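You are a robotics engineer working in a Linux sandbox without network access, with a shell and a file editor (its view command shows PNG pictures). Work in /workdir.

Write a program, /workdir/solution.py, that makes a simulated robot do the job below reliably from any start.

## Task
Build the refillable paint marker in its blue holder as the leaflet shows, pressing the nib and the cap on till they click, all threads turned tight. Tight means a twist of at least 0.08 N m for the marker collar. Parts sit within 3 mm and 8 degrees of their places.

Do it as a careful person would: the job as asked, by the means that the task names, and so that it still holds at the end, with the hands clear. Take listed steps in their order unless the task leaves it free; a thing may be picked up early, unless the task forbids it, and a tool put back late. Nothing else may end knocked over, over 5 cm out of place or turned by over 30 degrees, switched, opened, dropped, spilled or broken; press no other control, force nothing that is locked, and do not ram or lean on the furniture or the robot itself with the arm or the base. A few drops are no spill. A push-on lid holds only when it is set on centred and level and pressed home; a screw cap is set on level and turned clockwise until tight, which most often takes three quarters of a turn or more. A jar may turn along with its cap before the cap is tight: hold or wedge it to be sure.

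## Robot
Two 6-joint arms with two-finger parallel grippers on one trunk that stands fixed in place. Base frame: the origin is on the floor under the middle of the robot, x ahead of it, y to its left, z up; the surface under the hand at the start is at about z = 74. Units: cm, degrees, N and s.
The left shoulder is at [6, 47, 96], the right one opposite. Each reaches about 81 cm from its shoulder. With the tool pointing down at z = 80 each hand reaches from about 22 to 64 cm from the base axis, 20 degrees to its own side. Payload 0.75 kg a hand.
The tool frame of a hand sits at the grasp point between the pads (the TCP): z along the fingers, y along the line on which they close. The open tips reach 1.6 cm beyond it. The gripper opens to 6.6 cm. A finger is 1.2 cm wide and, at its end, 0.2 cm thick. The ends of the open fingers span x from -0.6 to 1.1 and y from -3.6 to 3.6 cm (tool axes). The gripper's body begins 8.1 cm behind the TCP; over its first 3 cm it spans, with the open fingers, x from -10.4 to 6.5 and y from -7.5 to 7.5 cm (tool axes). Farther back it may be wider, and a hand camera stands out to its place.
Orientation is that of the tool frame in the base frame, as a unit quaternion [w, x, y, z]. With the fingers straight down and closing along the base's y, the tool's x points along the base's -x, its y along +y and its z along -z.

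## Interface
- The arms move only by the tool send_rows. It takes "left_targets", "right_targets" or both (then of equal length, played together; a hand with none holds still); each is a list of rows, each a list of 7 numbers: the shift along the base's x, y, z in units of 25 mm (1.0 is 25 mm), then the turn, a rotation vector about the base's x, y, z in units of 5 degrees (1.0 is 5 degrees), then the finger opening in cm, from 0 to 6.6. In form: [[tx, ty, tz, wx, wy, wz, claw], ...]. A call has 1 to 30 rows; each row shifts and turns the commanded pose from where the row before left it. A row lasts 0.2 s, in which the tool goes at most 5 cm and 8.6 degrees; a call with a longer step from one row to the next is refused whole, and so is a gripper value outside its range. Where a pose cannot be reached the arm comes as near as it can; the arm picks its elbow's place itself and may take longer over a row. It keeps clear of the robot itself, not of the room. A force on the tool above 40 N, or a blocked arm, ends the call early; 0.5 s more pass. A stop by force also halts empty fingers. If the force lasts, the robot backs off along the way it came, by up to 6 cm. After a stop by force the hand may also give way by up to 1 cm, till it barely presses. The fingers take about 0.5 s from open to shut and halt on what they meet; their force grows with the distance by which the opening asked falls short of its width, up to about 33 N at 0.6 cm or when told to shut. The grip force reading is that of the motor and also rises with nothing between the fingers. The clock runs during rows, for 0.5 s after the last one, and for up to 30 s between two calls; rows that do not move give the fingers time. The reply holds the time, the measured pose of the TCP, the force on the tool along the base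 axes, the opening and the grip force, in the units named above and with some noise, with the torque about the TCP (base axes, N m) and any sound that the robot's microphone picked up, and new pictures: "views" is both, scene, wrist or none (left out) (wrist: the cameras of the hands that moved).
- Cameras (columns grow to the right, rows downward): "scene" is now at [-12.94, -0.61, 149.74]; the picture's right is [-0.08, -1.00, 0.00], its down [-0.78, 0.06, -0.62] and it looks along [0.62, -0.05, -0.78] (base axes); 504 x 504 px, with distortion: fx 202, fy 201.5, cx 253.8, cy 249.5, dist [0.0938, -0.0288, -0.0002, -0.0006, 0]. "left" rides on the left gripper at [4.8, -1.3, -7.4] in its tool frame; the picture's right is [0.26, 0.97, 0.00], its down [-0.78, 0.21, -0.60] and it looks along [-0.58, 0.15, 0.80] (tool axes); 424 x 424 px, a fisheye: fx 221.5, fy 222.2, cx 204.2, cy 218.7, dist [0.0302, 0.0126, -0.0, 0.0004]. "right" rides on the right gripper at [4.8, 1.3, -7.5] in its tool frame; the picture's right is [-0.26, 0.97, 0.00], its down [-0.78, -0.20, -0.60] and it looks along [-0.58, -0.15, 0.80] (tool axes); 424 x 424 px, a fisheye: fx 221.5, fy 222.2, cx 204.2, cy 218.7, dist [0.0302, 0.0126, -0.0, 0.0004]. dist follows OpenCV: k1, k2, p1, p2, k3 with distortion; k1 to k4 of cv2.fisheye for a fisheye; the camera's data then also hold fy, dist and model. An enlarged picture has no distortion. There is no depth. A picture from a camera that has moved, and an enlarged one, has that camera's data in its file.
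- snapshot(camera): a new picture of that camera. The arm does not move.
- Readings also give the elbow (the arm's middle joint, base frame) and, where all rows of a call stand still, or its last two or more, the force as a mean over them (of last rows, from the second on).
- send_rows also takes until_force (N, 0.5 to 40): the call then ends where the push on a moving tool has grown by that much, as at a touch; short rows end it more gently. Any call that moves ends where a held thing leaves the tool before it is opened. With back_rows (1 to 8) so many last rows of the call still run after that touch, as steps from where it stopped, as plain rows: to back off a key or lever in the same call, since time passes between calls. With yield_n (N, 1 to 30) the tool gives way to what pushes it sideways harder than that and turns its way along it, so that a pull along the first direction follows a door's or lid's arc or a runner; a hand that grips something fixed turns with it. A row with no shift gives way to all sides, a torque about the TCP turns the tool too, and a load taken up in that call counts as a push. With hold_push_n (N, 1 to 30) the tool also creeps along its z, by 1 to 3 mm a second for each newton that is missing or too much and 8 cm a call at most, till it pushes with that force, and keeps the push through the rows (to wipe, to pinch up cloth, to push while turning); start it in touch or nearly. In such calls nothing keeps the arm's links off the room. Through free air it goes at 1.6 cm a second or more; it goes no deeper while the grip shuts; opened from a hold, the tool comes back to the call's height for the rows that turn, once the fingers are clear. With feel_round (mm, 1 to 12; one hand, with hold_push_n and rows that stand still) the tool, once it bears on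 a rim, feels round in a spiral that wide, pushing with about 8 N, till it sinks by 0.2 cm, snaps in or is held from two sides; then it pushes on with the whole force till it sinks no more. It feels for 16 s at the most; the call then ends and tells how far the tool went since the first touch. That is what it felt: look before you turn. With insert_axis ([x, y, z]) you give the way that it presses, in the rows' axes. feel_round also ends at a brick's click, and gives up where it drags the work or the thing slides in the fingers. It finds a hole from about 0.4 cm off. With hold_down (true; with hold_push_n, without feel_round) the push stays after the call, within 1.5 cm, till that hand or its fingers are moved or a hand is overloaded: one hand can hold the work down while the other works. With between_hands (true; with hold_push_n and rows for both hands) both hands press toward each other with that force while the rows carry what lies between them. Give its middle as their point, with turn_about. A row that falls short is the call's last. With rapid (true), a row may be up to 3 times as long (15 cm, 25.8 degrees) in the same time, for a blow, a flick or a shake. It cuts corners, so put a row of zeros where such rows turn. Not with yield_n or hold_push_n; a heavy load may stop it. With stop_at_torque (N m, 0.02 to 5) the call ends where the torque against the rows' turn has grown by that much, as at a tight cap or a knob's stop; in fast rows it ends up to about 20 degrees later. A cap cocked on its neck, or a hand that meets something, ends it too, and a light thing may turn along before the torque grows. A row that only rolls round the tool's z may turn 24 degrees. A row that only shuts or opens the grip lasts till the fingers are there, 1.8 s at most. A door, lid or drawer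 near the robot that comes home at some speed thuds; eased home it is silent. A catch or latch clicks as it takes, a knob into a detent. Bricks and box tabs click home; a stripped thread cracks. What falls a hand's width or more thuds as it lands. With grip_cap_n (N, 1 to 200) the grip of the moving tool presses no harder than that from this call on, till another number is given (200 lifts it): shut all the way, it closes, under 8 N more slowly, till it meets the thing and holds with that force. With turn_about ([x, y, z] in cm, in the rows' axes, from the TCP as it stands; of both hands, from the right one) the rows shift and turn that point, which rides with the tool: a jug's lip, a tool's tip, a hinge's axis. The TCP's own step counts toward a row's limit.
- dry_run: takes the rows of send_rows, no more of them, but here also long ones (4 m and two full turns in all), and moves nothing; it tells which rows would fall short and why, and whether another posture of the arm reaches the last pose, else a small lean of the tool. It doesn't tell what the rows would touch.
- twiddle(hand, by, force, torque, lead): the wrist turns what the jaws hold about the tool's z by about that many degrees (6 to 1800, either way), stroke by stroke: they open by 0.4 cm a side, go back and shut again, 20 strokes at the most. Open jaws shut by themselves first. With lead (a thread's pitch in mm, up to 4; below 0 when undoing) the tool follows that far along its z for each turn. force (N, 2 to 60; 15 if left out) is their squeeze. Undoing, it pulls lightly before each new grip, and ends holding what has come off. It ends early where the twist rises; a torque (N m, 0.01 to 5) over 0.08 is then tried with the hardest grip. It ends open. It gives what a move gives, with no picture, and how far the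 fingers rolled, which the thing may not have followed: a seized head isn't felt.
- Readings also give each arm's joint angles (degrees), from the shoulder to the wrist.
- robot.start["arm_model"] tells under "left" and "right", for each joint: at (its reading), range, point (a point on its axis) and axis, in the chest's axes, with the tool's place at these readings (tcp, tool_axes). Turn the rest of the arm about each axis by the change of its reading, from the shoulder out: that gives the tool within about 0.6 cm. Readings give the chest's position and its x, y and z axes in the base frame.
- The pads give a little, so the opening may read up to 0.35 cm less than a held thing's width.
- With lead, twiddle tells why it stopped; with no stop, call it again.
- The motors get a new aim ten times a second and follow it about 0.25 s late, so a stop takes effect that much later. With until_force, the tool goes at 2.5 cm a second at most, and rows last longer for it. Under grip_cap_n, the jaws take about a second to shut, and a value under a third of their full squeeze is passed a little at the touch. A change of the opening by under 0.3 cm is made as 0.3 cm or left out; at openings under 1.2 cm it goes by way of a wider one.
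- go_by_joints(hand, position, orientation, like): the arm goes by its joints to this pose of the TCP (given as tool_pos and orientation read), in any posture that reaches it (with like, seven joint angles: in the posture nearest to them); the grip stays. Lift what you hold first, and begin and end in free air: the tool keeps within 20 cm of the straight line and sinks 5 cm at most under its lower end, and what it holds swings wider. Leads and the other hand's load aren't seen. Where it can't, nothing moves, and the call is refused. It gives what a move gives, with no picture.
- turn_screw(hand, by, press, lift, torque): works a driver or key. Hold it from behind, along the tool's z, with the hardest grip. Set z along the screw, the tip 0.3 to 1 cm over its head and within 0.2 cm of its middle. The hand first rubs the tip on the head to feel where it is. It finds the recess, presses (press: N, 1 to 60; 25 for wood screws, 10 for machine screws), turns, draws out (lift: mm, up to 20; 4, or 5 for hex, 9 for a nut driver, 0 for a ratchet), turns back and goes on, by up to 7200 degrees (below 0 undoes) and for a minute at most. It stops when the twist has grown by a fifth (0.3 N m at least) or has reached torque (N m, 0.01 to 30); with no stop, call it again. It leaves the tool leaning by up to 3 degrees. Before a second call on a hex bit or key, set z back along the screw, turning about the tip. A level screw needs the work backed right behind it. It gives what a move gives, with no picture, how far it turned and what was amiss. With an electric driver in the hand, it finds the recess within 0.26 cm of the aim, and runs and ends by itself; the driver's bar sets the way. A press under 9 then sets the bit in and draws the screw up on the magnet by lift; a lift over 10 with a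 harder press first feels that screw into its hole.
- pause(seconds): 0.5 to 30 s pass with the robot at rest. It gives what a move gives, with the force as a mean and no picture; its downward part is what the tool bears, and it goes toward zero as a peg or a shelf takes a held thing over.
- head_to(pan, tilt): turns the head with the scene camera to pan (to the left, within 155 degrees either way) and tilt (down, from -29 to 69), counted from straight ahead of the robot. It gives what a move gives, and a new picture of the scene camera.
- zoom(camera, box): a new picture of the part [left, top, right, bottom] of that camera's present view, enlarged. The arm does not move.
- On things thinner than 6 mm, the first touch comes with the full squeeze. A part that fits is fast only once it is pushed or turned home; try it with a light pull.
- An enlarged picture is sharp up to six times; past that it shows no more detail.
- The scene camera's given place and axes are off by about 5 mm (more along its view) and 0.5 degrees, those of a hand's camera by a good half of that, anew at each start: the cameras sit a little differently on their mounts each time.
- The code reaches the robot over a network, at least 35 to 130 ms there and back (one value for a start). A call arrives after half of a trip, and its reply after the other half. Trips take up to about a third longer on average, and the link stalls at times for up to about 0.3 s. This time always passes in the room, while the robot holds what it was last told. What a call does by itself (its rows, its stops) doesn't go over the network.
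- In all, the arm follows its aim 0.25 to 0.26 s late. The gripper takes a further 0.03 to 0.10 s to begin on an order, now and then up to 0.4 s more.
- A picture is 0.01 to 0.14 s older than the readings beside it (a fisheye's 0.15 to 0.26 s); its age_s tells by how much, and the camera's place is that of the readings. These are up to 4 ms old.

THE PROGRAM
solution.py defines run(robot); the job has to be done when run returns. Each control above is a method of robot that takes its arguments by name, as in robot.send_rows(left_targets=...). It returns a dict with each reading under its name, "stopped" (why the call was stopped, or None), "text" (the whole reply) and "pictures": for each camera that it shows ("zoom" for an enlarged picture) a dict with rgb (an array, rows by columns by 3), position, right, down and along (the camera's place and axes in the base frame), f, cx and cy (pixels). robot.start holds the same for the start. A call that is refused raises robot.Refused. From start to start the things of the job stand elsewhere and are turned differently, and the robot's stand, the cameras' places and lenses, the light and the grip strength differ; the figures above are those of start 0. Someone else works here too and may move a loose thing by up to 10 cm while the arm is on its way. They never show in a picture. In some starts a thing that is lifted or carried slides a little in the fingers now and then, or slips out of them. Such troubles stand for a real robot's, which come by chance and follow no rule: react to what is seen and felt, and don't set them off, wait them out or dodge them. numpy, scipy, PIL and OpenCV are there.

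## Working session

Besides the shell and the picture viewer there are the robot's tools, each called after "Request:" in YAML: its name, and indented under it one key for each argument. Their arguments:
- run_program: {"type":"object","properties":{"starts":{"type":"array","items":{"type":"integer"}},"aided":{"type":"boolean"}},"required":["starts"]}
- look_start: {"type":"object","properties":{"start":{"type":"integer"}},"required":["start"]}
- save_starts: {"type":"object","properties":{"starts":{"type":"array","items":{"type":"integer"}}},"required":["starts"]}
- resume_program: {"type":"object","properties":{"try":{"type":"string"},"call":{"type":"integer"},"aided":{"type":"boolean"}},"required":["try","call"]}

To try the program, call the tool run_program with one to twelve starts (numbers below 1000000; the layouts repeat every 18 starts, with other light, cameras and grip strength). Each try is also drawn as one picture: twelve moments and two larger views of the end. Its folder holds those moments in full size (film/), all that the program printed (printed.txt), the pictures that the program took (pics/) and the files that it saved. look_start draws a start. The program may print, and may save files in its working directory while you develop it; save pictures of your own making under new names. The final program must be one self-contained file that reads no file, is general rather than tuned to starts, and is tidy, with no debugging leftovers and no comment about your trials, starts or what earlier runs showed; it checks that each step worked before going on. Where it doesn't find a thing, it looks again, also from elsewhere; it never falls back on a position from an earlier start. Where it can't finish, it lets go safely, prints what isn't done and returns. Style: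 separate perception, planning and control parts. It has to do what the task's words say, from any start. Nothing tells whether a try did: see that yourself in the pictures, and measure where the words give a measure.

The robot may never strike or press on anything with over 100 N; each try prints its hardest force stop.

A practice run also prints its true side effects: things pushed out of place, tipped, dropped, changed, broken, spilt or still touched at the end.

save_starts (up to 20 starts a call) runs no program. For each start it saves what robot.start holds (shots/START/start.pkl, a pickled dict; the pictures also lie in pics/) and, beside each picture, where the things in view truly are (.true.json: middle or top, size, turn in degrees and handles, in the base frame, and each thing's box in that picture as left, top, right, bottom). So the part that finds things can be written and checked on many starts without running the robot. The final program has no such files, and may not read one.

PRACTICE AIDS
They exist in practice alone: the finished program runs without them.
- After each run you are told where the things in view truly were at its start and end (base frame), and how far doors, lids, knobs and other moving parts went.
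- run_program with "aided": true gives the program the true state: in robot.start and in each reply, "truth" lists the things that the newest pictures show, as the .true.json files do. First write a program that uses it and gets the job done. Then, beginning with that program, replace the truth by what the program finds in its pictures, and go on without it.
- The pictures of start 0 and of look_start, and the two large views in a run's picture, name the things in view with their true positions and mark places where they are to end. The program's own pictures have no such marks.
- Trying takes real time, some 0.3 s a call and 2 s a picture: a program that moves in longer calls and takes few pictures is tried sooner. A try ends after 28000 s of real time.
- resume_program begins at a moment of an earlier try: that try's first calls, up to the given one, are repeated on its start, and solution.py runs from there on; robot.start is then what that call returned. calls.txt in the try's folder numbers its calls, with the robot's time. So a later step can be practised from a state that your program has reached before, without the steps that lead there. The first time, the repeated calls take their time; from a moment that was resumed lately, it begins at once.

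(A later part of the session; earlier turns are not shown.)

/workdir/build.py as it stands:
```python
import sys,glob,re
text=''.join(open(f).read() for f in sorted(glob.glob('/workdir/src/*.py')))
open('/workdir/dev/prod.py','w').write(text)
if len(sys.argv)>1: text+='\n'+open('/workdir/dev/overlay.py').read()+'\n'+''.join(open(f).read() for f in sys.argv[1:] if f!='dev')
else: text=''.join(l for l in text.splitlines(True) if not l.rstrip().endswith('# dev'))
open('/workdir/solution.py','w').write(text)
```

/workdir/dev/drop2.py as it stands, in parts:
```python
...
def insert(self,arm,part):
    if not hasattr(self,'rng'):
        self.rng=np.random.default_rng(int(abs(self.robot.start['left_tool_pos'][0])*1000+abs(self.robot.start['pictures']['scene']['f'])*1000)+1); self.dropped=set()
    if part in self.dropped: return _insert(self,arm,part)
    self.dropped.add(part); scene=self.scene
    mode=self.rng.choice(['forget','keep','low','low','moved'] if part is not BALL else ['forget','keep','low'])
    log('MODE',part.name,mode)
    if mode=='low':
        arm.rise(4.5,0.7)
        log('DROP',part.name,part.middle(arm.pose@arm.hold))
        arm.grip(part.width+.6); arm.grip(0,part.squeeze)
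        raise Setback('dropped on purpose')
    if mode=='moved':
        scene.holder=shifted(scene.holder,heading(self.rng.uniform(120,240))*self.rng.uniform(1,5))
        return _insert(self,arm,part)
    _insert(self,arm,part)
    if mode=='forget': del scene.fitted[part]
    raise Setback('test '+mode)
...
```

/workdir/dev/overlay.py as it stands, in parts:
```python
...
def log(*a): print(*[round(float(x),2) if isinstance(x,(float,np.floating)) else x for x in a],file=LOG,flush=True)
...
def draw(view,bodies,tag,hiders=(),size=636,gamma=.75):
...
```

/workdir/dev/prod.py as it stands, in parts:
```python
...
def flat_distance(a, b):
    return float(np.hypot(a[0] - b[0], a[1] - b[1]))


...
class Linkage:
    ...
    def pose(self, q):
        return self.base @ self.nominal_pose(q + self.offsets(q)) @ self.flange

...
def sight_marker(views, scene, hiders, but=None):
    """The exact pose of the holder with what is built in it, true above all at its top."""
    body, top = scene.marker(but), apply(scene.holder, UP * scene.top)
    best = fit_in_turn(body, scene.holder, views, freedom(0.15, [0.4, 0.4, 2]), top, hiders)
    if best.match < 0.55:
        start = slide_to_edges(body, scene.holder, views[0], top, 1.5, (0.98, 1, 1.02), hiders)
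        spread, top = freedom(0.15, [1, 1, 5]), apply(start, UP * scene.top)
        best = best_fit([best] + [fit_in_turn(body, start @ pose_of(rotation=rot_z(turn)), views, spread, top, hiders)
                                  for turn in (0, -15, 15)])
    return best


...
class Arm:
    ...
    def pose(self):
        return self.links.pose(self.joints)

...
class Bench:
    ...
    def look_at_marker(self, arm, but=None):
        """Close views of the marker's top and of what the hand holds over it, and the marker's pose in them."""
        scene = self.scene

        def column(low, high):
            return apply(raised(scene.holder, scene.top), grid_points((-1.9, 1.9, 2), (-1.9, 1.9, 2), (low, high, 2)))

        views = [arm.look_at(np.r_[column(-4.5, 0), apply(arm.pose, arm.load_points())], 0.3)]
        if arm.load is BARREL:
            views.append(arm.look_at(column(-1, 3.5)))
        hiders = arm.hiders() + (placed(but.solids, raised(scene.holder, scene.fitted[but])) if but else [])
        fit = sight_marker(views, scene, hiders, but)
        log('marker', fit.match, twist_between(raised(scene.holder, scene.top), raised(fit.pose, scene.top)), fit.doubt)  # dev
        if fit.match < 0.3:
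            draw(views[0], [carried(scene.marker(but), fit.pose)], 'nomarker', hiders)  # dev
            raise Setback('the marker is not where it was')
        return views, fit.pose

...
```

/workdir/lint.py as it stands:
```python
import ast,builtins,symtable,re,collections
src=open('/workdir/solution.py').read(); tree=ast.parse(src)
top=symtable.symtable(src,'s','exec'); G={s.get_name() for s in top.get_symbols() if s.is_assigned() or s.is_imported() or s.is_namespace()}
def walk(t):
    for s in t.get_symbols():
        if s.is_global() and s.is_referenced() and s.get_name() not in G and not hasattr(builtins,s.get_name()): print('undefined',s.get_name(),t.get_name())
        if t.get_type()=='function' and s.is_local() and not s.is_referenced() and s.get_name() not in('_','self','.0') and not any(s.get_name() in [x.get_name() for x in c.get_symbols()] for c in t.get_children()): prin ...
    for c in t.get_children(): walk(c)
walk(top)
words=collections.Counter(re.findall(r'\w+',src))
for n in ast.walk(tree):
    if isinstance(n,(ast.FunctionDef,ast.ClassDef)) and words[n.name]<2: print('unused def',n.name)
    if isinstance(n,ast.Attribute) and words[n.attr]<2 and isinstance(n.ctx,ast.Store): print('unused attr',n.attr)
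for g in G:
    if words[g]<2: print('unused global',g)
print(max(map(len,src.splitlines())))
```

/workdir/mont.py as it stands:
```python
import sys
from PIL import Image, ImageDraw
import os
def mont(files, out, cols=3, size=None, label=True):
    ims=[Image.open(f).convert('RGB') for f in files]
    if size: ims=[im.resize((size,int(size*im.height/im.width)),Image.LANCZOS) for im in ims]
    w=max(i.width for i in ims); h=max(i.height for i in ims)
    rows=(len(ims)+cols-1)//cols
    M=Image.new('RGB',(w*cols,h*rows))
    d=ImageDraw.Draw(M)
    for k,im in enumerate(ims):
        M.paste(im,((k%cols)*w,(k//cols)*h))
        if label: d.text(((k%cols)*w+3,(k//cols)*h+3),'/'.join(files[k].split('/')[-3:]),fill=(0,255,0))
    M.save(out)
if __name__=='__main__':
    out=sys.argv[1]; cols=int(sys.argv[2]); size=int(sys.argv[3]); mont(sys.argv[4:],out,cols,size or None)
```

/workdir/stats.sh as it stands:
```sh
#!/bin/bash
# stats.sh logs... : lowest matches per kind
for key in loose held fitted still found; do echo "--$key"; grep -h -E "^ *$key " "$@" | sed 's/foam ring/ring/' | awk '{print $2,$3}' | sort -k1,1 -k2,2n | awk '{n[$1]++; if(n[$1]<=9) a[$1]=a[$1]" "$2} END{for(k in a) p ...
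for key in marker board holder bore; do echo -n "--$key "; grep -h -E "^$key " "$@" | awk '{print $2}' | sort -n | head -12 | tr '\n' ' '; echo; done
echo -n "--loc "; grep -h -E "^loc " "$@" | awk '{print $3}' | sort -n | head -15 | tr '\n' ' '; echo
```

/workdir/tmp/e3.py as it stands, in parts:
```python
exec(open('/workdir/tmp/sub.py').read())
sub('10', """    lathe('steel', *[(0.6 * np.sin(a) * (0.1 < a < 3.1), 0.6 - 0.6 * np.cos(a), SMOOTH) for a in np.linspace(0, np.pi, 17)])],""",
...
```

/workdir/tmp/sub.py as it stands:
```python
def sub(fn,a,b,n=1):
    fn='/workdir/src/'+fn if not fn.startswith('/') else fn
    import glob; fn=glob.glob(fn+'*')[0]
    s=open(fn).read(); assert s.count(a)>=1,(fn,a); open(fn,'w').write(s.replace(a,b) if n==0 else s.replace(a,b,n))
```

Request:
run_program:
  starts: [72,74,75,76,80,81,83,84,86,87]
  aided: false

```text
start 72: the program ran to its end; ended at 765 s after 517 calls; force stops 0; side effects: none; picture: runs/034_start72/film.png
truly, at the start (base frame, cm): marker barrel middle [32.3, 14.5, 80.1], turned 68.0 degrees; mixing ball middle [32.5, 6.5, 76.8], turned 90.0 degrees; marker valve middle [51.7, 10.0, 77.2], turned 74.0 degrees; foam ring middle [50.9, -19.3, 75.6], turned -134.0 degrees; marker collar middle [30.1, -11.8, 77.4], turned -166.0 degrees; felt nib middle [36.9, -5.5, 76.8], turned 159.0 degrees; broad marker cap middle [44.2, -26.5, 78.0], turned 100.0 degrees; marker holder middle [44.5, -7.5, 77.1], turned -90.0 degrees; marker parts board middle [39.5, -7.5, 75.8], turned -90.0 degrees; marker leaflet middle [67.2, -11.3, 87.3], turned -91.0 degrees
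truly, at the end (base frame, cm): marker barrel middle [44.5, -7.5, 81.7], turned 90.0 degrees; marker collar middle [44.5, -7.5, 87.6], turned 163.0 degrees; broad marker cap middle [44.5, -7.5, 89.7], turned 120.0 degrees; small green gouache pot middle [40.0, 65.2, 76.0], turned -81.0 degrees; small lemon gouache pot middle [46.6, 65.2, 76.0], turned -90.0 degrees; small gold gouache pot middle [40.0, 71.8, 76.0], turned -90.0 degrees; small white gouache pot middle [46.6, 71.8, 76.0], turned -99.0 degrees; small rose gouache pot middle [53.2, 65.2, 76.0], turned -99.0 degrees
done 7 calls 517 real 1477 setbacks 7 rims 2

start 74: the program ran to its end; ended at 382 s after 213 calls; force stops 0; side effects: none; picture: runs/034_start74/film.png
truly, at the start (base frame, cm): marker barrel middle [38.0, 28.9, 75.5], turned -177.0 degrees; mixing ball middle [32.5, 11.5, 76.8], turned 90.0 degrees; marker valve middle [45.7, 7.8, 77.2], turned 51.0 degrees; foam ring middle [33.6, -0.4, 75.6], turned 148.0 degrees; marker collar middle [55.0, -6.7, 75.3], turned 95.0 degrees; felt nib middle [39.0, -26.5, 75.6], turned -149.0 degrees; broad marker cap middle [55.7, -26.2, 75.5], turned -119.0 degrees; marker parts board middle [39.5, -2.5, 75.8], turned -90.0 degrees; marker holder middle [44.5, -2.5, 77.1], turned -90.0 degrees
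truly, at the end (base frame, cm): marker barrel middle [44.5, -2.5, 81.7], turned 90.0 degrees; marker valve middle [45.7, 7.8, 77.2], turned 51.0 degrees; foam ring middle [33.6, -0.4, 75.6], turned 148.0 degrees; marker collar middle [55.0, -6.7, 75.3], turned 95.0 degrees; felt nib middle [39.0, -26.5, 75.6], turned -149.0 degrees; broad marker cap middle [55.7, -26.2, 75.5], turned -119.0 degrees; small green gouache pot middle [40.0, 70.2, 76.0], turned -81.0 degrees; small lemon gouache pot middle [46.6, 70.2, 76.0], turned -90.0 degrees
Not done: ball, valve, foam ring, collar, nib, cap (the ball is not in the barrel).
done 1 calls 213 real 546 setbacks 7 rims 0

start 75: the program ran to its end; ended at 884 s after 538 calls; force stops 0; side effects: none; picture: runs/034_start75/film.png
truly, at the start (base frame, cm): marker barrel middle [49.7, -19.3, 80.1], turned 59.0 degrees; mixing ball middle [37.5, 11.5, 76.8], turned 90.0 degrees; marker valve middle [58.4, 15.5, 76.0], turned -33.0 degrees; foam ring middle [50.0, 9.2, 75.6], turned -73.0 degrees; marker collar middle [36.0, 7.0, 77.4], turned -153.0 degrees; felt nib middle [41.9, -3.1, 76.8], turned -38.0 degrees; broad marker cap middle [51.7, -13.2, 78.0], turned -45.0 degrees; marker holder middle [49.5, -2.5, 77.1], turned -90.0 degrees; marker parts board middle [44.5, -2.5, 75.8], turned -90.0 degrees; marker leaflet middle [71.3, -1.6, 87.3], turned -90.0 degrees
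truly, at the end (base frame, cm): marker barrel middle [49.4, -2.5, 81.7], turned 90.0 degrees; marker collar middle [49.4, -2.5, 87.6], turned -154.0 degrees; broad marker cap middle [49.4, -2.5, 89.7], turned -15.0 degrees; small green gouache pot middle [45.0, 70.2, 76.0], turned -81.0 degrees
done 7 calls 538 real 1702 setbacks 7 rims 0

start 76: the program ran to its end; ended at 895 s after 568 calls; force stops 0; side effects: none; picture: runs/034_start76/film.png
truly, at the start (base frame, cm): marker barrel middle [56.4, -7.3, 80.1], turned 127.0 degrees; mixing ball middle [37.5, 16.5, 76.8], turned 90.0 degrees; marker valve middle [37.8, 5.2, 77.2], turned 54.0 degrees; foam ring middle [50.3, -13.5, 75.6], turned -24.0 degrees; marker collar middle [47.2, -23.4, 75.3], turned -5.0 degrees; felt nib middle [36.6, -9.2, 76.8], turned 97.0 degrees; broad marker cap middle [35.3, 11.4, 78.0], turned -8.0 degrees; marker parts board middle [44.5, 2.5, 75.8], turned -90.0 degrees; marker holder middle [49.5, 2.5, 77.1], turned -90.0 degrees
truly, at the end (base frame, cm): marker barrel middle [49.4, 2.5, 81.7], turned 150.0 degrees; marker collar middle [49.4, 2.5, 87.6], turned -130.0 degrees; broad marker cap middle [49.4, 2.5, 89.7], turned -57.0 degrees
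done 7 calls 568 real 1762 setbacks 7 rims 4

start 80: the program ran to its end; ended at 778 s after 486 calls; force stops 0; side effects: none; picture: runs/034_start80/film.png
truly, at the start (base frame, cm): marker barrel middle [36.3, 21.6, 80.1], turned 24.0 degrees; mixing ball middle [32.5, 26.5, 76.8], turned 90.0 degrees; marker valve middle [34.3, 9.2, 77.2], turned -54.0 degrees; foam ring middle [44.5, 30.8, 75.6], turned -12.0 degrees; marker collar middle [57.5, -3.9, 75.3], turned -75.0 degrees; felt nib middle [53.1, 6.3, 75.6], turned -155.0 degrees; broad marker cap middle [45.5, -0.3, 78.0], turned 54.0 degrees; marker parts board middle [39.5, 12.5, 75.8], turned -90.0 degrees; marker holder middle [44.5, 12.5, 77.1], turned -90.0 degrees; marker leaflet middle [73.2, 23.6, 87.3], turned -94.0 degrees
truly, at the end (base frame, cm): marker barrel middle [44.5, 12.5, 81.7], turned 30.0 degrees; marker collar middle [44.5, 12.5, 87.6], turned -5.0 degrees; broad marker cap middle [44.5, 12.5, 89.7], turned 66.0 degrees
done 7 calls 486 real 1564 setbacks 7 rims 0

start 81: the program ran to its end; ended at 853 s after 557 calls; force stops 0; side effects: none; picture: runs/034_start81/film.png
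truly, at the start (base frame, cm): marker barrel middle [38.8, -8.4, 80.1], turned 124.0 degrees; mixing ball middle [32.5, 16.5, 76.8], turned 90.0 degrees; marker valve middle [34.7, 27.4, 75.0], turned -128.0 degrees; foam ring middle [30.9, -3.5, 75.6], turned 63.0 degrees; marker collar middle [31.5, -15.3, 77.4], turned 106.0 degrees; felt nib middle [29.5, -0.8, 76.8], turned -178.0 degrees; broad marker cap middle [56.8, -20.0, 75.5], turned 85.0 degrees; marker parts board middle [39.5, 2.5, 75.8], turned -90.0 degrees; marker holder middle [44.5, 2.5, 77.1], turned -90.0 degrees; marker leaflet middle [73.2, 10.8, 87.3], turned -83.0 degrees
truly, at the end (base frame, cm): marker barrel middle [44.5, 2.5, 81.7], turned 147.0 degrees; marker collar middle [44.5, 2.5, 87.6], turned 122.0 degrees; broad marker cap middle [44.5, 2.5, 89.7], turned 145.0 degrees; small green gouache pot middle [40.0, 75.2, 76.0], turned -81.0 degrees
done 7 calls 557 real 1659 setbacks 7 rims 5

start 83: the program ran to its end; ended at 852 s after 564 calls; force stops 0; side effects: none; picture: runs/034_start83/film.png
truly, at the start (base frame, cm): marker barrel middle [52.5, -4.9, 75.4], turned -127.0 degrees; mixing ball middle [27.5, 21.5, 76.8], turned 90.0 degrees; marker valve middle [38.0, 28.0, 77.2], turned 49.0 degrees; foam ring middle [31.3, -17.1, 74.4], turned -106.0 degrees; marker collar middle [31.9, -5.5, 77.4], turned -99.0 degrees; felt nib middle [48.9, 12.9, 75.6], turned 57.0 degrees; broad marker cap middle [37.6, -18.8, 75.5], turned -1.0 degrees; marker holder middle [39.5, 7.5, 77.1], turned -90.0 degrees; marker parts board middle [34.5, 7.5, 75.8], turned -90.0 degrees; marker leaflet middle [65.5, 5.2, 87.3], turned -80.0 degrees
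truly, at the end (base frame, cm): marker barrel middle [39.6, 7.5, 81.7], turned 90.0 degrees; marker collar middle [39.6, 7.5, 87.6], turned -85.0 degrees; broad marker cap middle [39.6, 7.5, 89.7], turned 63.0 degrees
done 7 calls 564 real 1603 setbacks 7 rims 3

start 84: the program ran to its end; ended at 732 s after 493 calls; force stops 0; side effects: none; picture: runs/034_start84/film.png
truly, at the start (base frame, cm): marker barrel middle [35.8, 27.6, 80.1], turned -163.0 degrees; mixing ball middle [37.5, 21.5, 76.8], turned 90.0 degrees; marker valve middle [58.4, 24.3, 76.0], turned 124.0 degrees; foam ring middle [55.7, -13.1, 75.6], turned 173.0 degrees; marker collar middle [43.8, -1.8, 77.4], turned 18.0 degrees; felt nib middle [56.9, 19.0, 76.8], turned -162.0 degrees; broad marker cap middle [35.1, -16.5, 76.8], turned -77.0 degrees; marker parts board middle [44.5, 7.5, 75.8], turned -90.0 degrees; marker holder middle [49.5, 7.5, 77.1], turned -90.0 degrees
truly, at the end (base frame, cm): marker barrel middle [49.5, 7.5, 81.7], turned 150.0 degrees; marker collar middle [49.5, 7.5, 87.6], turned 40.0 degrees; broad marker cap middle [49.5, 7.5, 89.7], turned -69.0 degrees
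done 7 calls 493 real 1399 setbacks 7 rims 3

start 86: the program ran to its end; ended at 301 s after 206 calls; force stops 0; side effects: bm ball on the floor; picture: runs/034_start86/film.png
truly, at the start (base frame, cm): marker barrel middle [30.8, 38.3, 75.4], turned -86.0 degrees; mixing ball middle [27.5, 21.5, 76.8], turned 90.0 degrees; marker valve middle [47.3, 22.4, 77.2], turned -100.0 degrees; foam ring middle [29.3, 10.9, 75.6], turned -123.0 degrees; marker collar middle [26.8, -11.4, 77.4], turned 2.0 degrees; felt nib middle [48.7, -7.9, 75.6], turned -76.0 degrees; broad marker cap middle [28.6, 6.4, 78.0], turned -134.0 degrees; marker holder middle [39.5, 7.5, 77.1], turned -90.0 degrees; marker parts board middle [34.5, 7.5, 75.8], turned -90.0 degrees; marker leaflet middle [61.6, 5.2, 87.3], turned -90.0 degrees
truly, at the end (base frame, cm): marker barrel middle [39.5, 7.5, 81.7], turned 31.0 degrees; marker valve middle [47.3, 22.4, 77.2], turned -100.0 degrees; marker collar middle [26.8, -11.4, 77.4], turned 2.0 degrees; felt nib middle [48.7, -7.9, 75.6], turned -76.0 degrees; broad marker cap middle [28.6, 6.4, 78.0], turned -134.0 degrees
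Not done: ball, valve, foam ring, collar, nib, cap (the ball is not in the barrel).
done 1 calls 206 real 428 setbacks 7 rims 0

start 87: the program ran to its end; ended at 872 s after 571 calls; force stops 0; side effects: none; picture: runs/034_start87/film.png
truly, at the start (base frame, cm): marker barrel middle [48.7, 32.4, 80.1], turned 132.0 degrees; mixing ball middle [32.5, 26.5, 76.8], turned 90.0 degrees; marker valve middle [55.4, 23.8, 75.0], turned 98.0 degrees; foam ring middle [40.2, 2.0, 75.6], turned 44.0 degrees; marker collar middle [37.3, -2.1, 77.4], turned -157.0 degrees; felt nib middle [29.8, 20.7, 76.8], turned -172.0 degrees; broad marker cap middle [30.3, 15.0, 78.0], turned -33.0 degrees; marker holder middle [44.5, 12.5, 77.1], turned -90.0 degrees; marker parts board middle [39.5, 12.5, 75.8], turned -90.0 degrees
truly, at the end (base frame, cm): marker barrel middle [44.5, 12.4, 81.7], turned 90.0 degrees; marker collar middle [44.5, 12.4, 87.6], turned -137.0 degrees; broad marker cap middle [44.5, 12.4, 89.7], turned -25.0 degrees
done 7 calls 571 real 1786 setbacks 7 rims 8
```

```bash
cd /workdir && for s in 72 74 75 76 80 81 83 84 86 87; do echo "== $s"; grep -E "^MODE|SETBACK|^DROP|Error" runs/034_start$s/log.txt | cut -c1-110 | tr '\n' ';' | sed 's/SETBACK/SB/g; s/dropped on purpose/dop/g'; echo; done; grep -n "ball" runs/034_start74/log.txt | cut -c1-150 | head -40
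```

```text
== 72
MODE barrel low;DROP barrel [32.29 14.37 84.35];SB barrel dop;MODE ball low;DROP ball [32.54  6.6  81.56];SB ball dop;MODE valve low;DROP valve [48.52  6.53 81.44];SB valve dop;MODE foam ring low;DROP foam ring [ 50.93 -19.38  79.39];SB foam ring dop;MODE collar keep;SB collar test keep;MODE nib low;DROP nib [37.01 -5.51 81.45];SB nib dop;MODE cap forget;SB cap test forget;
== 74
MODE barrel forget;SB barrel test forget;MODE ball low;DROP ball [32.57 11.21 80.86];SB ball dop;SB ball the ball is out of reach;SB ball the ball is out of reach;SB ball the ball is out of reach;SB ball the ball is not in the barrel;SB ball the ball is not in the barrel;
== 75
MODE barrel low;DROP barrel [ 49.33 -20.62  84.31];SB barrel dop;MODE ball low;DROP ball [37.81 10.53 81.31];SB ball dop;MODE valve keep;SB valve test keep;MODE foam ring keep;SB foam ring test keep;MODE collar forget;SB collar test forget;MODE nib moved;SB nib the marker is not where it was;MODE cap forget;SB cap test forget;
== 76
MODE barrel low;DROP barrel [55.83 -7.15 83.92];SB barrel dop;MODE ball keep;SB ball test keep;MODE valve low;DROP valve [36.88  5.96 80.  ];SB valve dop;MODE foam ring keep;SB foam ring test keep;MODE collar keep;SB collar test keep;MODE nib low;DROP nib [35.82 -8.55 80.13];SB nib dop;MODE cap forget;SB cap test forget;
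== 80
MODE barrel low;DROP barrel [35.8  22.92 84.38];SB barrel dop;MODE ball keep;SB ball test keep;MODE valve low;DROP valve [33.79 10.76 80.37];SB valve dop;MODE foam ring low;DROP foam ring [44.34 32.   80.24];SB foam ring dop;MODE collar forget;SB collar test forget;MODE nib keep;SB nib test keep;MODE cap keep;SB cap test keep;
== 81
MODE barrel low;DROP barrel [40.25 -7.62 83.83];SB barrel dop;MODE ball keep;SB ball test keep;MODE valve keep;SB valve test keep;MODE foam ring keep;SB foam ring test keep;MODE collar moved;SB collar the marker is not where it was;MODE nib low;DROP nib [31.   -0.08 80.88];SB nib dop;MODE cap low;DROP cap [32.11  3.05 81.25];SB cap dop;
== 83
MODE barrel moved;SB barrel the marker is not where it was;MODE ball forget;SB ball test forget;MODE valve low;DROP valve [39.33 29.38 80.95];SB valve dop;MODE foam ring low;DROP foam ring [ 32.95 -15.85  78.67];SB foam ring dop;MODE collar low;DROP collar [33.32 -4.27 80.87];SB collar dop;MODE nib low;DROP nib [50.19 14.2  79.25];SB nib dop;MODE cap moved;SB cap the marker is not where it was;
== 84
MODE barrel forget;SB barrel test forget;MODE ball keep;SB ball test keep;MODE valve keep;SB valve test keep;MODE foam ring low;DROP foam ring [ 56.4  -13.69  80.35];SB foam ring dop;MODE collar keep;SB collar test keep;MODE nib low;DROP nib [57.5  18.54 81.56];SB nib dop;MODE cap moved;SB cap the marker is not where it was;
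== 86
MODE barrel moved;SB barrel the marker is not where it was;MODE ball low;DROP ball [26.92 20.83 80.22];SB ball dop;SB ball the ball is not in the barrel;SB ball the ball is not in the barrel;SB ball the ball is not in the barrel;SB ball the ball is not in the barrel;SB ball the ball is not in the barrel;
== 87
MODE barrel moved;SB barrel the marker is not where it was;MODE ball forget;SB ball test forget;MODE valve keep;SB valve test keep;MODE foam ring moved;SB foam ring the marker is not where it was;MODE collar keep;SB collar test keep;MODE nib low;DROP nib [30.06 20.01 81.52];SB nib dop;MODE cap moved;SB cap the cap does not go in;
9:  found ball 0.48 (array([32.46, 11.09, 76.48]), array([0., 0., 1.]))
44:  found ball 0.49 (array([32.46, 11.09, 76.48]), array([0., 0., 1.]))
71:  found ball 0.5 (array([32.46, 11.09, 76.48]), array([0., 0., 1.]))
72:LEG ball left 1.19 lean 20.0 None
76:loose ball 0.61 [ 0.02 -0.05 -0.  ] [0. 0. 1.] above floor 0.0
77:  still ball 0.67 [-0.   -0.02  0.01]
82:MODE ball low
83:DROP ball [32.57 11.21 80.86]
85:SETBACK ball dropped on purpose
92:  found ball 0.18 None
94:  found ball 0.18 None
99:  found ball 0.18 None
101:  found ball 0.64 (array([19.23, 13.35, 74.28]), array([0., 0., 1.]))
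102:SETBACK ball the ball is out of reach
109:  found ball 0.18 None
111:  found ball 0.18 None
113:  found ball 0.18 None
115:  found ball 0.29 (array([19.04, 13.3 , 74.28]), array([0., 0., 1.]))
116:SETBACK ball the ball is out of reach
123:  found ball 0.18 None
125:  found ball 0.18 None
127:  found ball 0.18 None
129:  found ball 0.59 (array([19.12,  7.65, 74.28]), array([0., 0., 1.]))
130:SETBACK ball the ball is out of reach
137:  found ball 0.18 None
139:  found ball 0.19 (array([51.65, 15.29, 75.48]), array([0., 0., 1.]))
140:LEG ball left 0.39 lean 30.0 None
144:loose ball 0.16 [ 0.89 -0.22 -1.95] [-0. -0.  1.] above floor -0.75
145:  found ball 0.41 (array([38.51,  2.47, 75.48]), array([0., 0., 1.]))
146:LEG ball left 0.42 lean 30.0 None
150:loose ball 0.1 [ 1.16 -0.89 -0.  ] [-0.  0.  1.] above floor 0.0
151:  found ball 0.27 (array([43.05, -7.6 , 77.08]), array([0., 0., 1.]))
152:LEG ball right 0.96 lean 30.0 None
156:loose ball 0.14 [ 1.06  0.16 -0.  ] [ 0. -0.  1.] above floor 0.0
157:  found ball 0.18 None
158:ball truth None
160:ball truth None
162:ball truth None
164:SETBACK ball the ball is not in the barrel
171:  found ball 0.18 None
```

View /workdir/runs/034_start74/film.png

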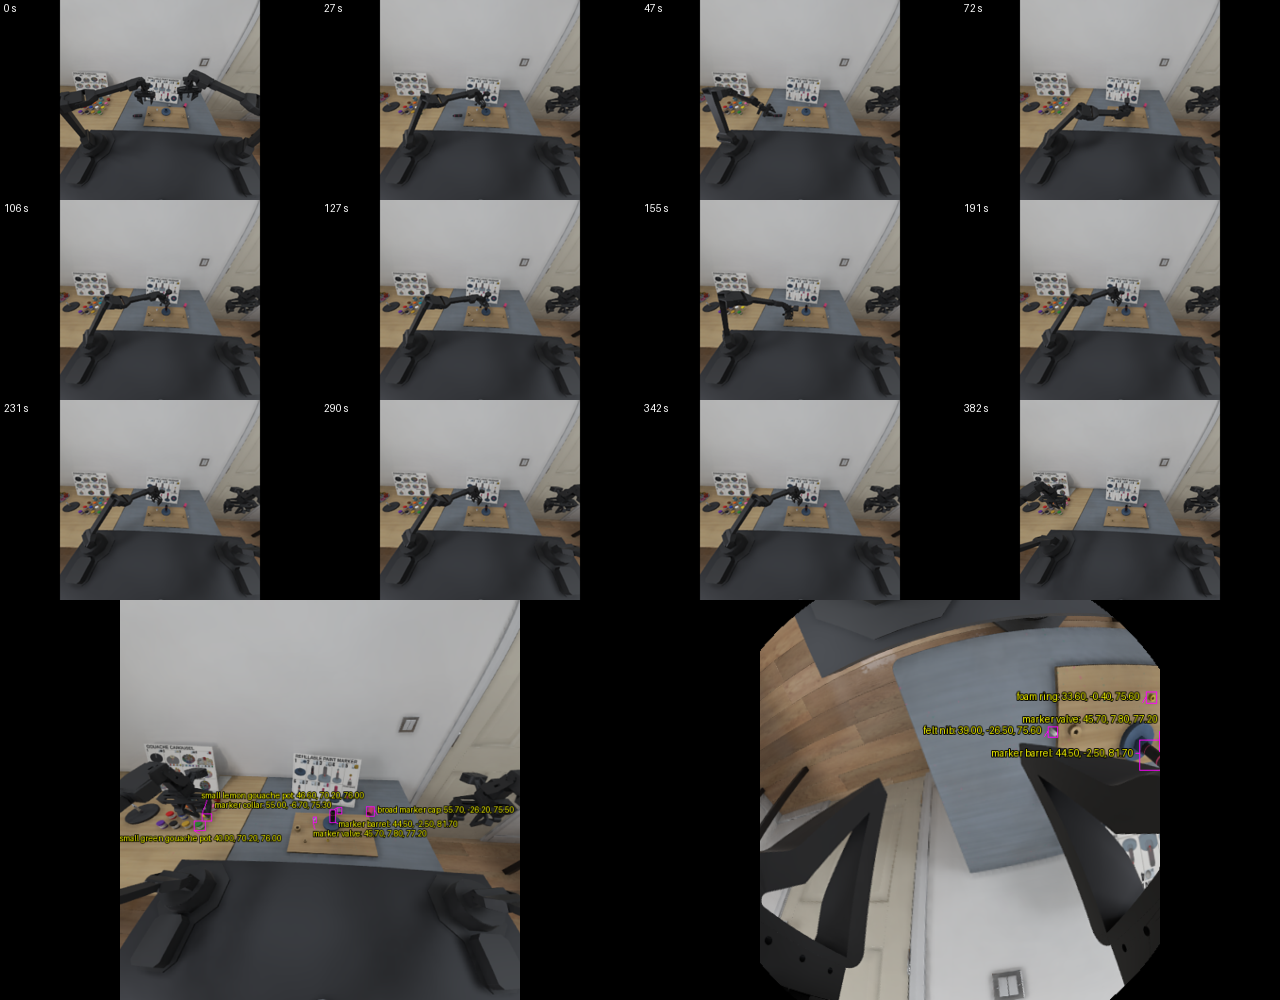

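```bash
cd /workdir && sed -n '/MODE cap moved/,/SETBACK/p' runs/034_start87/log.txt | cut -c1-170 | head -60; echo; for s in 72 76 81 83 84 87; do echo == $s; grep -E "^DONE|RIM" runs/034_start$s/log.txt | cut -c1-120; done; ./stats.sh runs/034*/log.txt | tail -5
```

```text
MODE cap moved
loc left 0.43 [ 0.12 -0.08  0.08  0.06  0.33 -0.17] [0.13 0.11 0.06 0.2  0.29 0.14]
marker 0.45 [ 1.45  0.71  0.14  0.59 -0.74  0.24] [0.05 0.02 0.09 0.13 0.21 1.42]
held cap 0.89 2.88 [ 0.01 -0.04 -0.19  1.24  0.25 -0.23] [0.01 0.   0.01 0.12 0.13 3.  ]
  enter [ 0.05 -0.07 13.71] -> [ 0.09 -0.07 13.23] RIM [-0.1, 0.5, 5.5]
marker 0.44 [ 1.4   0.61  0.04  0.61 -0.98  0.72] [0.04 0.03 0.07 0.14 0.16 1.58]
held cap 0.87 2.88 [ 0.    0.    0.   -0.    0.09  0.  ] [0.01 0.   0.01 0.11 0.15 3.  ]
  enter [ 0.06 -0.09 14.02] -> [ 0.11 -0.13 13.31] RIM [-4.3, 4.3, 4.7]
marker 0.51 [ 1.36  0.7   0.01  0.36 -1.11  0.48] [0.04 0.03 0.07 0.14 0.16 1.67]
held cap 0.85 2.88 [-0.    0.   -0.   -0.1  -0.15  0.02] [0.01 0.01 0.01 0.14 0.16 3.  ]
  enter [ 0.02 -0.03 13.82] -> [ 0.08 -0.11 13.36] RIM [-0.8, 1.2, 4.1]
marker 0.41 [ 1.35  0.68  0.02  0.46 -1.19 -0.3 ] [0.04 0.03 0.07 0.14 0.17 1.71]
held cap 0.88 2.88 [-0.    0.    0.   -0.05 -0.01  0.01] [0.01 0.01 0.01 0.14 0.15 3.  ]
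  enter [ 0.1  -0.06 13.82] -> [ 0.08 -0.05 13.34] RIM [-2.5, 2.6, 5.3]
marker 0.48 [ 1.16  0.81 -0.05 -0.16 -1.83  0.28] [0.04 0.03 0.07 0.14 0.17 1.61]
held cap 0.89 2.88 [ 0.    0.   -0.   -0.03  0.07  0.01] [0.01 0.01 0.01 0.13 0.14 3.  ]
  enter [ 0.04 -0.02 13.57] -> [ 0.14 -0.04 13.33] RIM [-0.6, 2.1, 7.8]
marker 0.44 [ 1.35  0.62  0.05  0.58 -1.17  1.22] [0.04 0.03 0.07 0.13 0.16 1.59]
held cap 0.84 2.88 [-0.01  0.05 -0.02 -1.02  0.03  0.18] [0.01 0.01 0.01 0.17 0.14 3.  ]
  enter [ 0.08 -0.02 13.77] -> [ 0.15  0.04 13.3 ] RIM [-3.7, 3.3, 4.9]
marker 0.45 [ 1.33  0.67  0.02  0.38 -1.36  0.21] [0.04 0.03 0.07 0.15 0.16 1.9 ]
held cap 0.88 2.88 [-0.    0.   -0.   -0.04 -0.05  0.01] [0.01 0.01 0.01 0.14 0.14 3.  ]
  enter [ 0.08 -0.08 13.86] -> [ 0.11 -0.06 13.33] RIM [-4.7, 4.3, 5.4]
marker 0.43 [ 1.32  0.7   0.01  0.27 -1.37  1.01] [0.04 0.03 0.07 0.15 0.17 1.68]
held cap 0.89 2.88 [-0.   -0.   -0.   -0.01 -0.1   0.  ] [0.01 0.01 0.01 0.14 0.14 3.  ]
  enter [ 0.09 -0.08 13.84] -> [ 0.06 -0.06 13.37] RIM [-3.6, 2.5, 5.6]
marker 0.32 [ 1.14  0.62  0.06  0.3  -1.73 14.16] [0.04 0.03 0.08 0.17 0.18 2.81]
held cap 0.87 2.88 [ 0.    0.    0.    0.02  0.17 -0.  ] [0.01 0.01 0.01 0.13 0.15 3.  ]
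  enter [ 0.16 -0.12 14.44] -> [ 0.14 -0.05 13.13] IN [-1.1, 2.9, 15.7]
  down [ 0.17  0.01 13.17] [4.3, -3.1, 10.3]
  down [ 0.43 -0.22 13.03] [-0.8, 1.3, 17.3]
  down [ 0.42 -0.08 12.94] [2.9, -1.1, 17.9]
held cap 0.79 2.88 [ 0.2   0.02 -0.3  -0.41  5.29  0.23] [0.01 0.   0.01 0.18 0.25 4.44]
  down seen [ 0.24  0.09 13.2 ]
SETBACK cap the cap does not go in

== 72
  enter [0.14 0.13 4.29] -> [0.2  0.19 3.77] RIM [-3.7, -2.1, 4.4]
DONE barrel 68
DONE ball 114
DONE valve 200
  enter [-0.02  0.04 13.39] -> [-0.11  0.02 13.23] RIM [-1.6, -0.7, 0.7]
DONE foam ring 257
DONE collar 370
DONE nib 438
DONE cap 514
== 76
  enter [0.08 0.12 4.3 ] -> [ 0.15 -0.01  3.82] RIM [-0.8, -0.4, 1.9]
  enter [0.22 0.21 4.89] -> [0.06 0.01 3.71] RIM [-1.9, -2.0, 2.2]
DONE barrel 87
DONE ball 132
  enter [ 0.13  0.07 12.18] -> [ 0.05  0.11 10.97] RIM [-0.8, -0.3, 0.6]
DONE valve 195
DONE foam ring 245
DONE collar 397
DONE nib 462
  enter [ 0.11 -0.08 14.22] -> [ 0.22 -0.09 13.4 ] RIM [-4.1, 4.5, 4.0]
DONE cap 565
== 81
  enter [0.01 0.04 4.21] -> [-0.03  0.07  3.74] RIM [-1.7, 2.3, 3.4]
DONE barrel 75
DONE ball 108
DONE valve 150
DONE foam ring 187
DONE collar 347
  enter [-0.01 -0.03 14.89] -> [ 0.01 -0.1  14.72] RIM [0.8, -2.0, 1.8]
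  enter [-0.   -0.03 15.14] -> [-0.01 -0.04 14.96] RIM [0.4, 0.4, 1.2]
  enter [ 0.05 -0.09 15.26] -> [ 0.05 -0.08 14.44] RIM [-3.9, 5.6, -0.4]
DONE nib 449
  enter [ 0.03 -0.02 13.95] -> [ 0.06 -0.04 13.44] RIM [-1.5, 2.4, 7.0]
DONE cap 555
== 83
  enter [ 0.62 -0.42  6.15] -> [ 0.01 -0.23  3.88] RIM [-6.7, 4.3, 7.9]
DONE barrel 135
DONE ball 176
DONE valve 225
  enter [ 0.05  0.05 13.68] -> [ 0.04  0.03 13.2 ] RIM [-3.5, -4.5, 0.9]
  enter [ 0.05  0.08 14.03] -> [-0.04  0.01 13.28] RIM [-3.6, -5.5, -0.5]
DONE foam ring 292
DONE collar 423
DONE nib 490
DONE cap 562
== 84
  enter [ 0.15 -0.06  4.4 ] -> [0.08 0.07 3.87] RIM [-1.9, 1.4, 1.1]
  enter [ 0.23 -0.12  4.59] -> [ 0.09 -0.01  3.77] RIM [-2.0, 3.0, 4.5]
DONE barrel 103
DONE ball 132
DONE valve 167
DONE foam ring 218
  enter [ 0.08 -0.08 12.82] -> [ 0.08 -0.08 12.24] RIM [-5.3, 5.1, 5.1]
DONE collar 370
DONE nib 435
DONE cap 491
== 87
DONE barrel 64
DONE ball 113
DONE valve 170
DONE foam ring 222
DONE collar 345
DONE nib 403
  enter [ 0.05 -0.07 13.71] -> [ 0.09 -0.07 13.23] RIM [-0.1, 0.5, 5.5]
  enter [ 0.06 -0.09 14.02] -> [ 0.11 -0.13 13.31] RIM [-4.3, 4.3, 4.7]
  enter [ 0.02 -0.03 13.82] -> [ 0.08 -0.11 13.36] RIM [-0.8, 1.2, 4.1]
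  enter [ 0.1  -0.06 13.82] -> [ 0.08 -0.05 13.34] RIM [-2.5, 2.6, 5.3]
  enter [ 0.04 -0.02 13.57] -> [ 0.14 -0.04 13.33] RIM [-0.6, 2.1, 7.8]
  enter [ 0.08 -0.02 13.77] -> [ 0.15  0.04 13.3 ] RIM [-3.7, 3.3, 4.9]
  enter [ 0.08 -0.08 13.86] -> [ 0.11 -0.06 13.33] RIM [-4.7, 4.3, 5.4]
  enter [ 0.09 -0.08 13.84] -> [ 0.06 -0.06 13.37] RIM [-3.6, 2.5, 5.6]
DONE cap 569
--marker 0.08 0.12 0.12 0.13 0.17 0.18 0.24 0.26 0.3 0.31 0.32 0.41 
--board 0.66 0.76 0.78 0.8 0.81 0.82 0.84 0.85 0.86 0.87 
--holder 0.61 0.61 0.62 0.63 0.65 0.69 0.69 0.69 0.7 0.7 0.71 0.71 
--bore 0.02 0.02 0.02 0.03 0.03 0.03 0.03 0.03 0.03 0.03 0.04 0.04 
--loc 0.32 0.38 0.4 0.43 0.43 0.45 0.46 0.5 0.51 0.54 0.58 0.58 0.58 0.59 0.61 
```

```bash
cd /workdir && python3 - <<'E'
import glob,re,numpy as np
R=[]
for fn in glob.glob('runs/0[23][038]_start*/log.txt'):
    if '/020' in fn or '/023' in fn: continue
    for l in open(fn):
        if l.startswith('marker '):
            v=[float(x) for x in re.findall(r'-?\d+\.?\d*',l)]
            R.append((v[0],np.hypot(v[1],v[2]),v[3],np.hypot(v[4],v[5]),fn))
A=np.array([r[:4] for r in R]); print(len(A))
for k in range(4): print(np.percentile(A[:,k],[0,1,10,50,90,99,100]).round(2))
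for r in sorted(R,key=lambda r:-r[1])[:8]: print(r)
for r in sorted(R,key=lambda r:r[0])[:8]: print(r)
E
sed -n '/MODE cap moved/,$p' runs/034_start87/log.txt | sed -n '/SETBACK/,$p' | cut -c1-150 | head -30
```

```text
774
[0.55 0.59 0.65 0.72 0.82 0.9  0.97]
[0.   0.   0.01 0.04 0.08 0.11 0.14]
[-0.11 -0.05  0.    0.04  0.08  0.11  0.15]
[0.01 0.03 0.07 0.16 0.3  0.43 0.5 ]
(0.68, np.float64(0.13892443989449804), -0.0, np.float64(0.366742416417845), 'runs/030_start41/log.txt')
(0.71, np.float64(0.130384048104053), -0.04, np.float64(0.4438468204234429), 'runs/030_start37/log.txt')
(0.7, np.float64(0.12369316876852982), 0.01, np.float64(0.44011362169330775), 'runs/028_start31/log.txt')
(0.65, np.float64(0.12369316876852982), -0.05, np.float64(0.3733630940518894), 'runs/030_start42/log.txt')
(0.59, np.float64(0.12369316876852982), -0.0, np.float64(0.29410882339705485), 'runs/030_start40/log.txt')
(0.66, np.float64(0.12041594578792295), 0.02, np.float64(0.3313608305156178), 'runs/030_start42/log.txt')
(0.89, np.float64(0.11704699910719625), 0.05, np.float64(0.2469817807045694), 'runs/033_start0/log.txt')
(0.65, np.float64(0.11661903789690602), 0.02, np.float64(0.18439088914585774), 'runs/028_start33/log.txt')
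(0.55, np.float64(0.07615773105863909), 0.04, np.float64(0.09848857801796104), 'runs/028_start28/log.txt')
(0.57, np.float64(0.05), -0.01, np.float64(0.09219544457292887), 'runs/030_start40/log.txt')
(0.57, np.float64(0.04242640687119285), 0.02, np.float64(0.1746424919657298), 'runs/030_start36/log.txt')
(0.58, np.float64(0.1044030650891055), 0.01, np.float64(0.34438350715445126), 'runs/030_start47/log.txt')
(0.58, np.float64(0.09433981132056604), 0.03, np.float64(0.04242640687119285), 'runs/028_start34/log.txt')
(0.58, np.float64(0.0608276253029822), 0.03, np.float64(0.12529964086141668), 'runs/028_start32/log.txt')
(0.59, np.float64(0.09433981132056604), -0.03, np.float64(0.4580392996239515), 'runs/028_start31/log.txt')
(0.59, np.float64(0.09055385138137416), 0.05, np.float64(0.2707397274136177), 'runs/030_start47/log.txt')
SETBACK cap the cap does not go in
loc left 0.43 [-0.03  0.01  0.01 -0.17  0.22 -0.07] [0.03 0.05 0.05 0.17 0.21 0.15]
held cap 0.81 2.88 [ 0.08  0.02 -0.04 -0.37  2.03  0.16] [0.01 0.01 0.01 0.13 0.17 2.99]
  set down [ 0.11 -0.08  0.05 -0.15 -0.07  0.03] [0.3, 0.5, 8.7]
holder 0.72 [ 1.69  0.77 -0.    0.   -0.   -0.31]
  found cap 0.72 (array([32.84,  1.45, 78.28]), array([-0.,  0.,  1.]))
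LEG cap left 0.59 lean 9.73 None
loc left 0.79 [-0.04 -0.06 -0.01  0.05  0.2   0.08] [0.04 0.06 0.05 0.15 0.21 0.15]
  ways [(2.13, 0.85), (1.89, 0.77)]
  gap 0.03 [0.01 0.01 0.02 0.1  0.09 9.99]
loose cap 0.85 [ 0.07  0.02 -0.03] [-0. -0.  1.] above floor 0.01
  still cap 0.86 [0.06 0.03 0.01]
  at grasp [-0.02 -0.02  0.07 -0.22 -0.05  0.08]
  width 2.85 23.6
loc left 0.76 [ 0.03  0.04  0.01 -0.11  0.02 -0.1 ] [0.06 0.04 0.06 0.12 0.17 0.14]
marker 0.66 [-0.01 -0.02  0.04  0.22  0.08 -0.05] [0.02 0.02 0.07 0.09 0.11 1.24]
held cap 0.85 2.85 [-0.02  0.02 -0.05 -0.07  0.01  0.01] [0.01 0.01 0.01 0.11 0.14 3.  ]
  enter [-0.05 -0.01 14.04] -> [-0.14 -0.02 13.06] IN [-1.2, 0.0, 1.6]
  down [-0.09 -0.05 12.42] [5.6, -4.1, -0.4]
  down [-0.05 -0.07 12.34] [2.4, -2.5, 0.3]
  down [-0.07 -0.1  11.93] [0.5, 0.1, 2.5]
held cap 0.8 2.85 [ 0.   -0.    0.    0.05  0.19 -0.01] [0.01 0.   0.01 0.08 0.09 3.  ]
  down seen [-0.08 -0.1  11.93]
marker 0.72 [ 0.04 -0.08  0.02  0.32  0.05  0.3 ] [0.02 0.02 0.04 0.08 0.09 1.  ]
fitted cap 0.9 [-0.03 -0.01 11.9 ] 0.12 truth None
loc left 0.78 [ 0.03  0.1  -0.   -0.13 -0.06 -0.17] [0.04 0.02 0.05 0.09 0.12 0.15]
CLASP cap left 10.0 0.0
marker 0.71 [ 0.02 -0.1  -0.01  0.25  0.19  0.5 ] [0.02 0.02 0.04 0.08 0.1  1.02]
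fitted cap 0.85 [-0.03 -0.01 11.93] 0.04 truth None
  at grasp [ 0.01 -0.04  0.04 -0.14 -0.08  0.22]
```

```bash
cd /workdir && export OMP_NUM_THREADS=1 && python3 - <<'E'
exec(open('/workdir/tmp/sub.py').read())
sub('27', "views[0], top, 1.5, (0.98, 1, 1.02), hiders)", "views[0], top, 0.7, hiders=hiders)")
sub('50', "        if fit.match < 0.3:\n            draw(views[0]", "        if fit.match < 0.4 or flat_distance(fit.pose[:3, 3], scene.holder[:3, 3]) > 0.7:\n            draw(views[0]")
E
python3 build.py; python3 lint.py | grep -v "unused local"; ls runs/00*/pics 2>/dev/null | head -40; ls tmp/*.png | head -40
```

```text
undefined self top
unused def __post_init__
120
runs/002_start0/pics:
000_left.json
000_left.png
000_right.json
000_right.png
000_scene.json
000_scene.png
001_zoom.json
001_zoom.png
002_zoom.json
002_zoom.png
003_zoom.json
003_zoom.png
004_zoom.json
004_zoom.png
005_zoom.json
005_zoom.png
006_zoom.json
006_zoom.png
007_zoom.json
007_zoom.png

runs/003_start0/pics:
000_left.json
000_left.png
000_right.json
000_right.png
000_scene.json
000_scene.png

runs/004_start0/pics:
000_left.json
000_left.png
000_right.json
000_right.png
000_scene.json
000_scene.png
060_zoom.json
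060_zoom.png
062_zoom.json
tmp/m.png
tmp/m2.png
```

```bash
cd /workdir && python3 mont.py tmp/m.png 3 504 runs/002_start0/pics/00[1-6]_zoom.png
```

```text
(no output)
```

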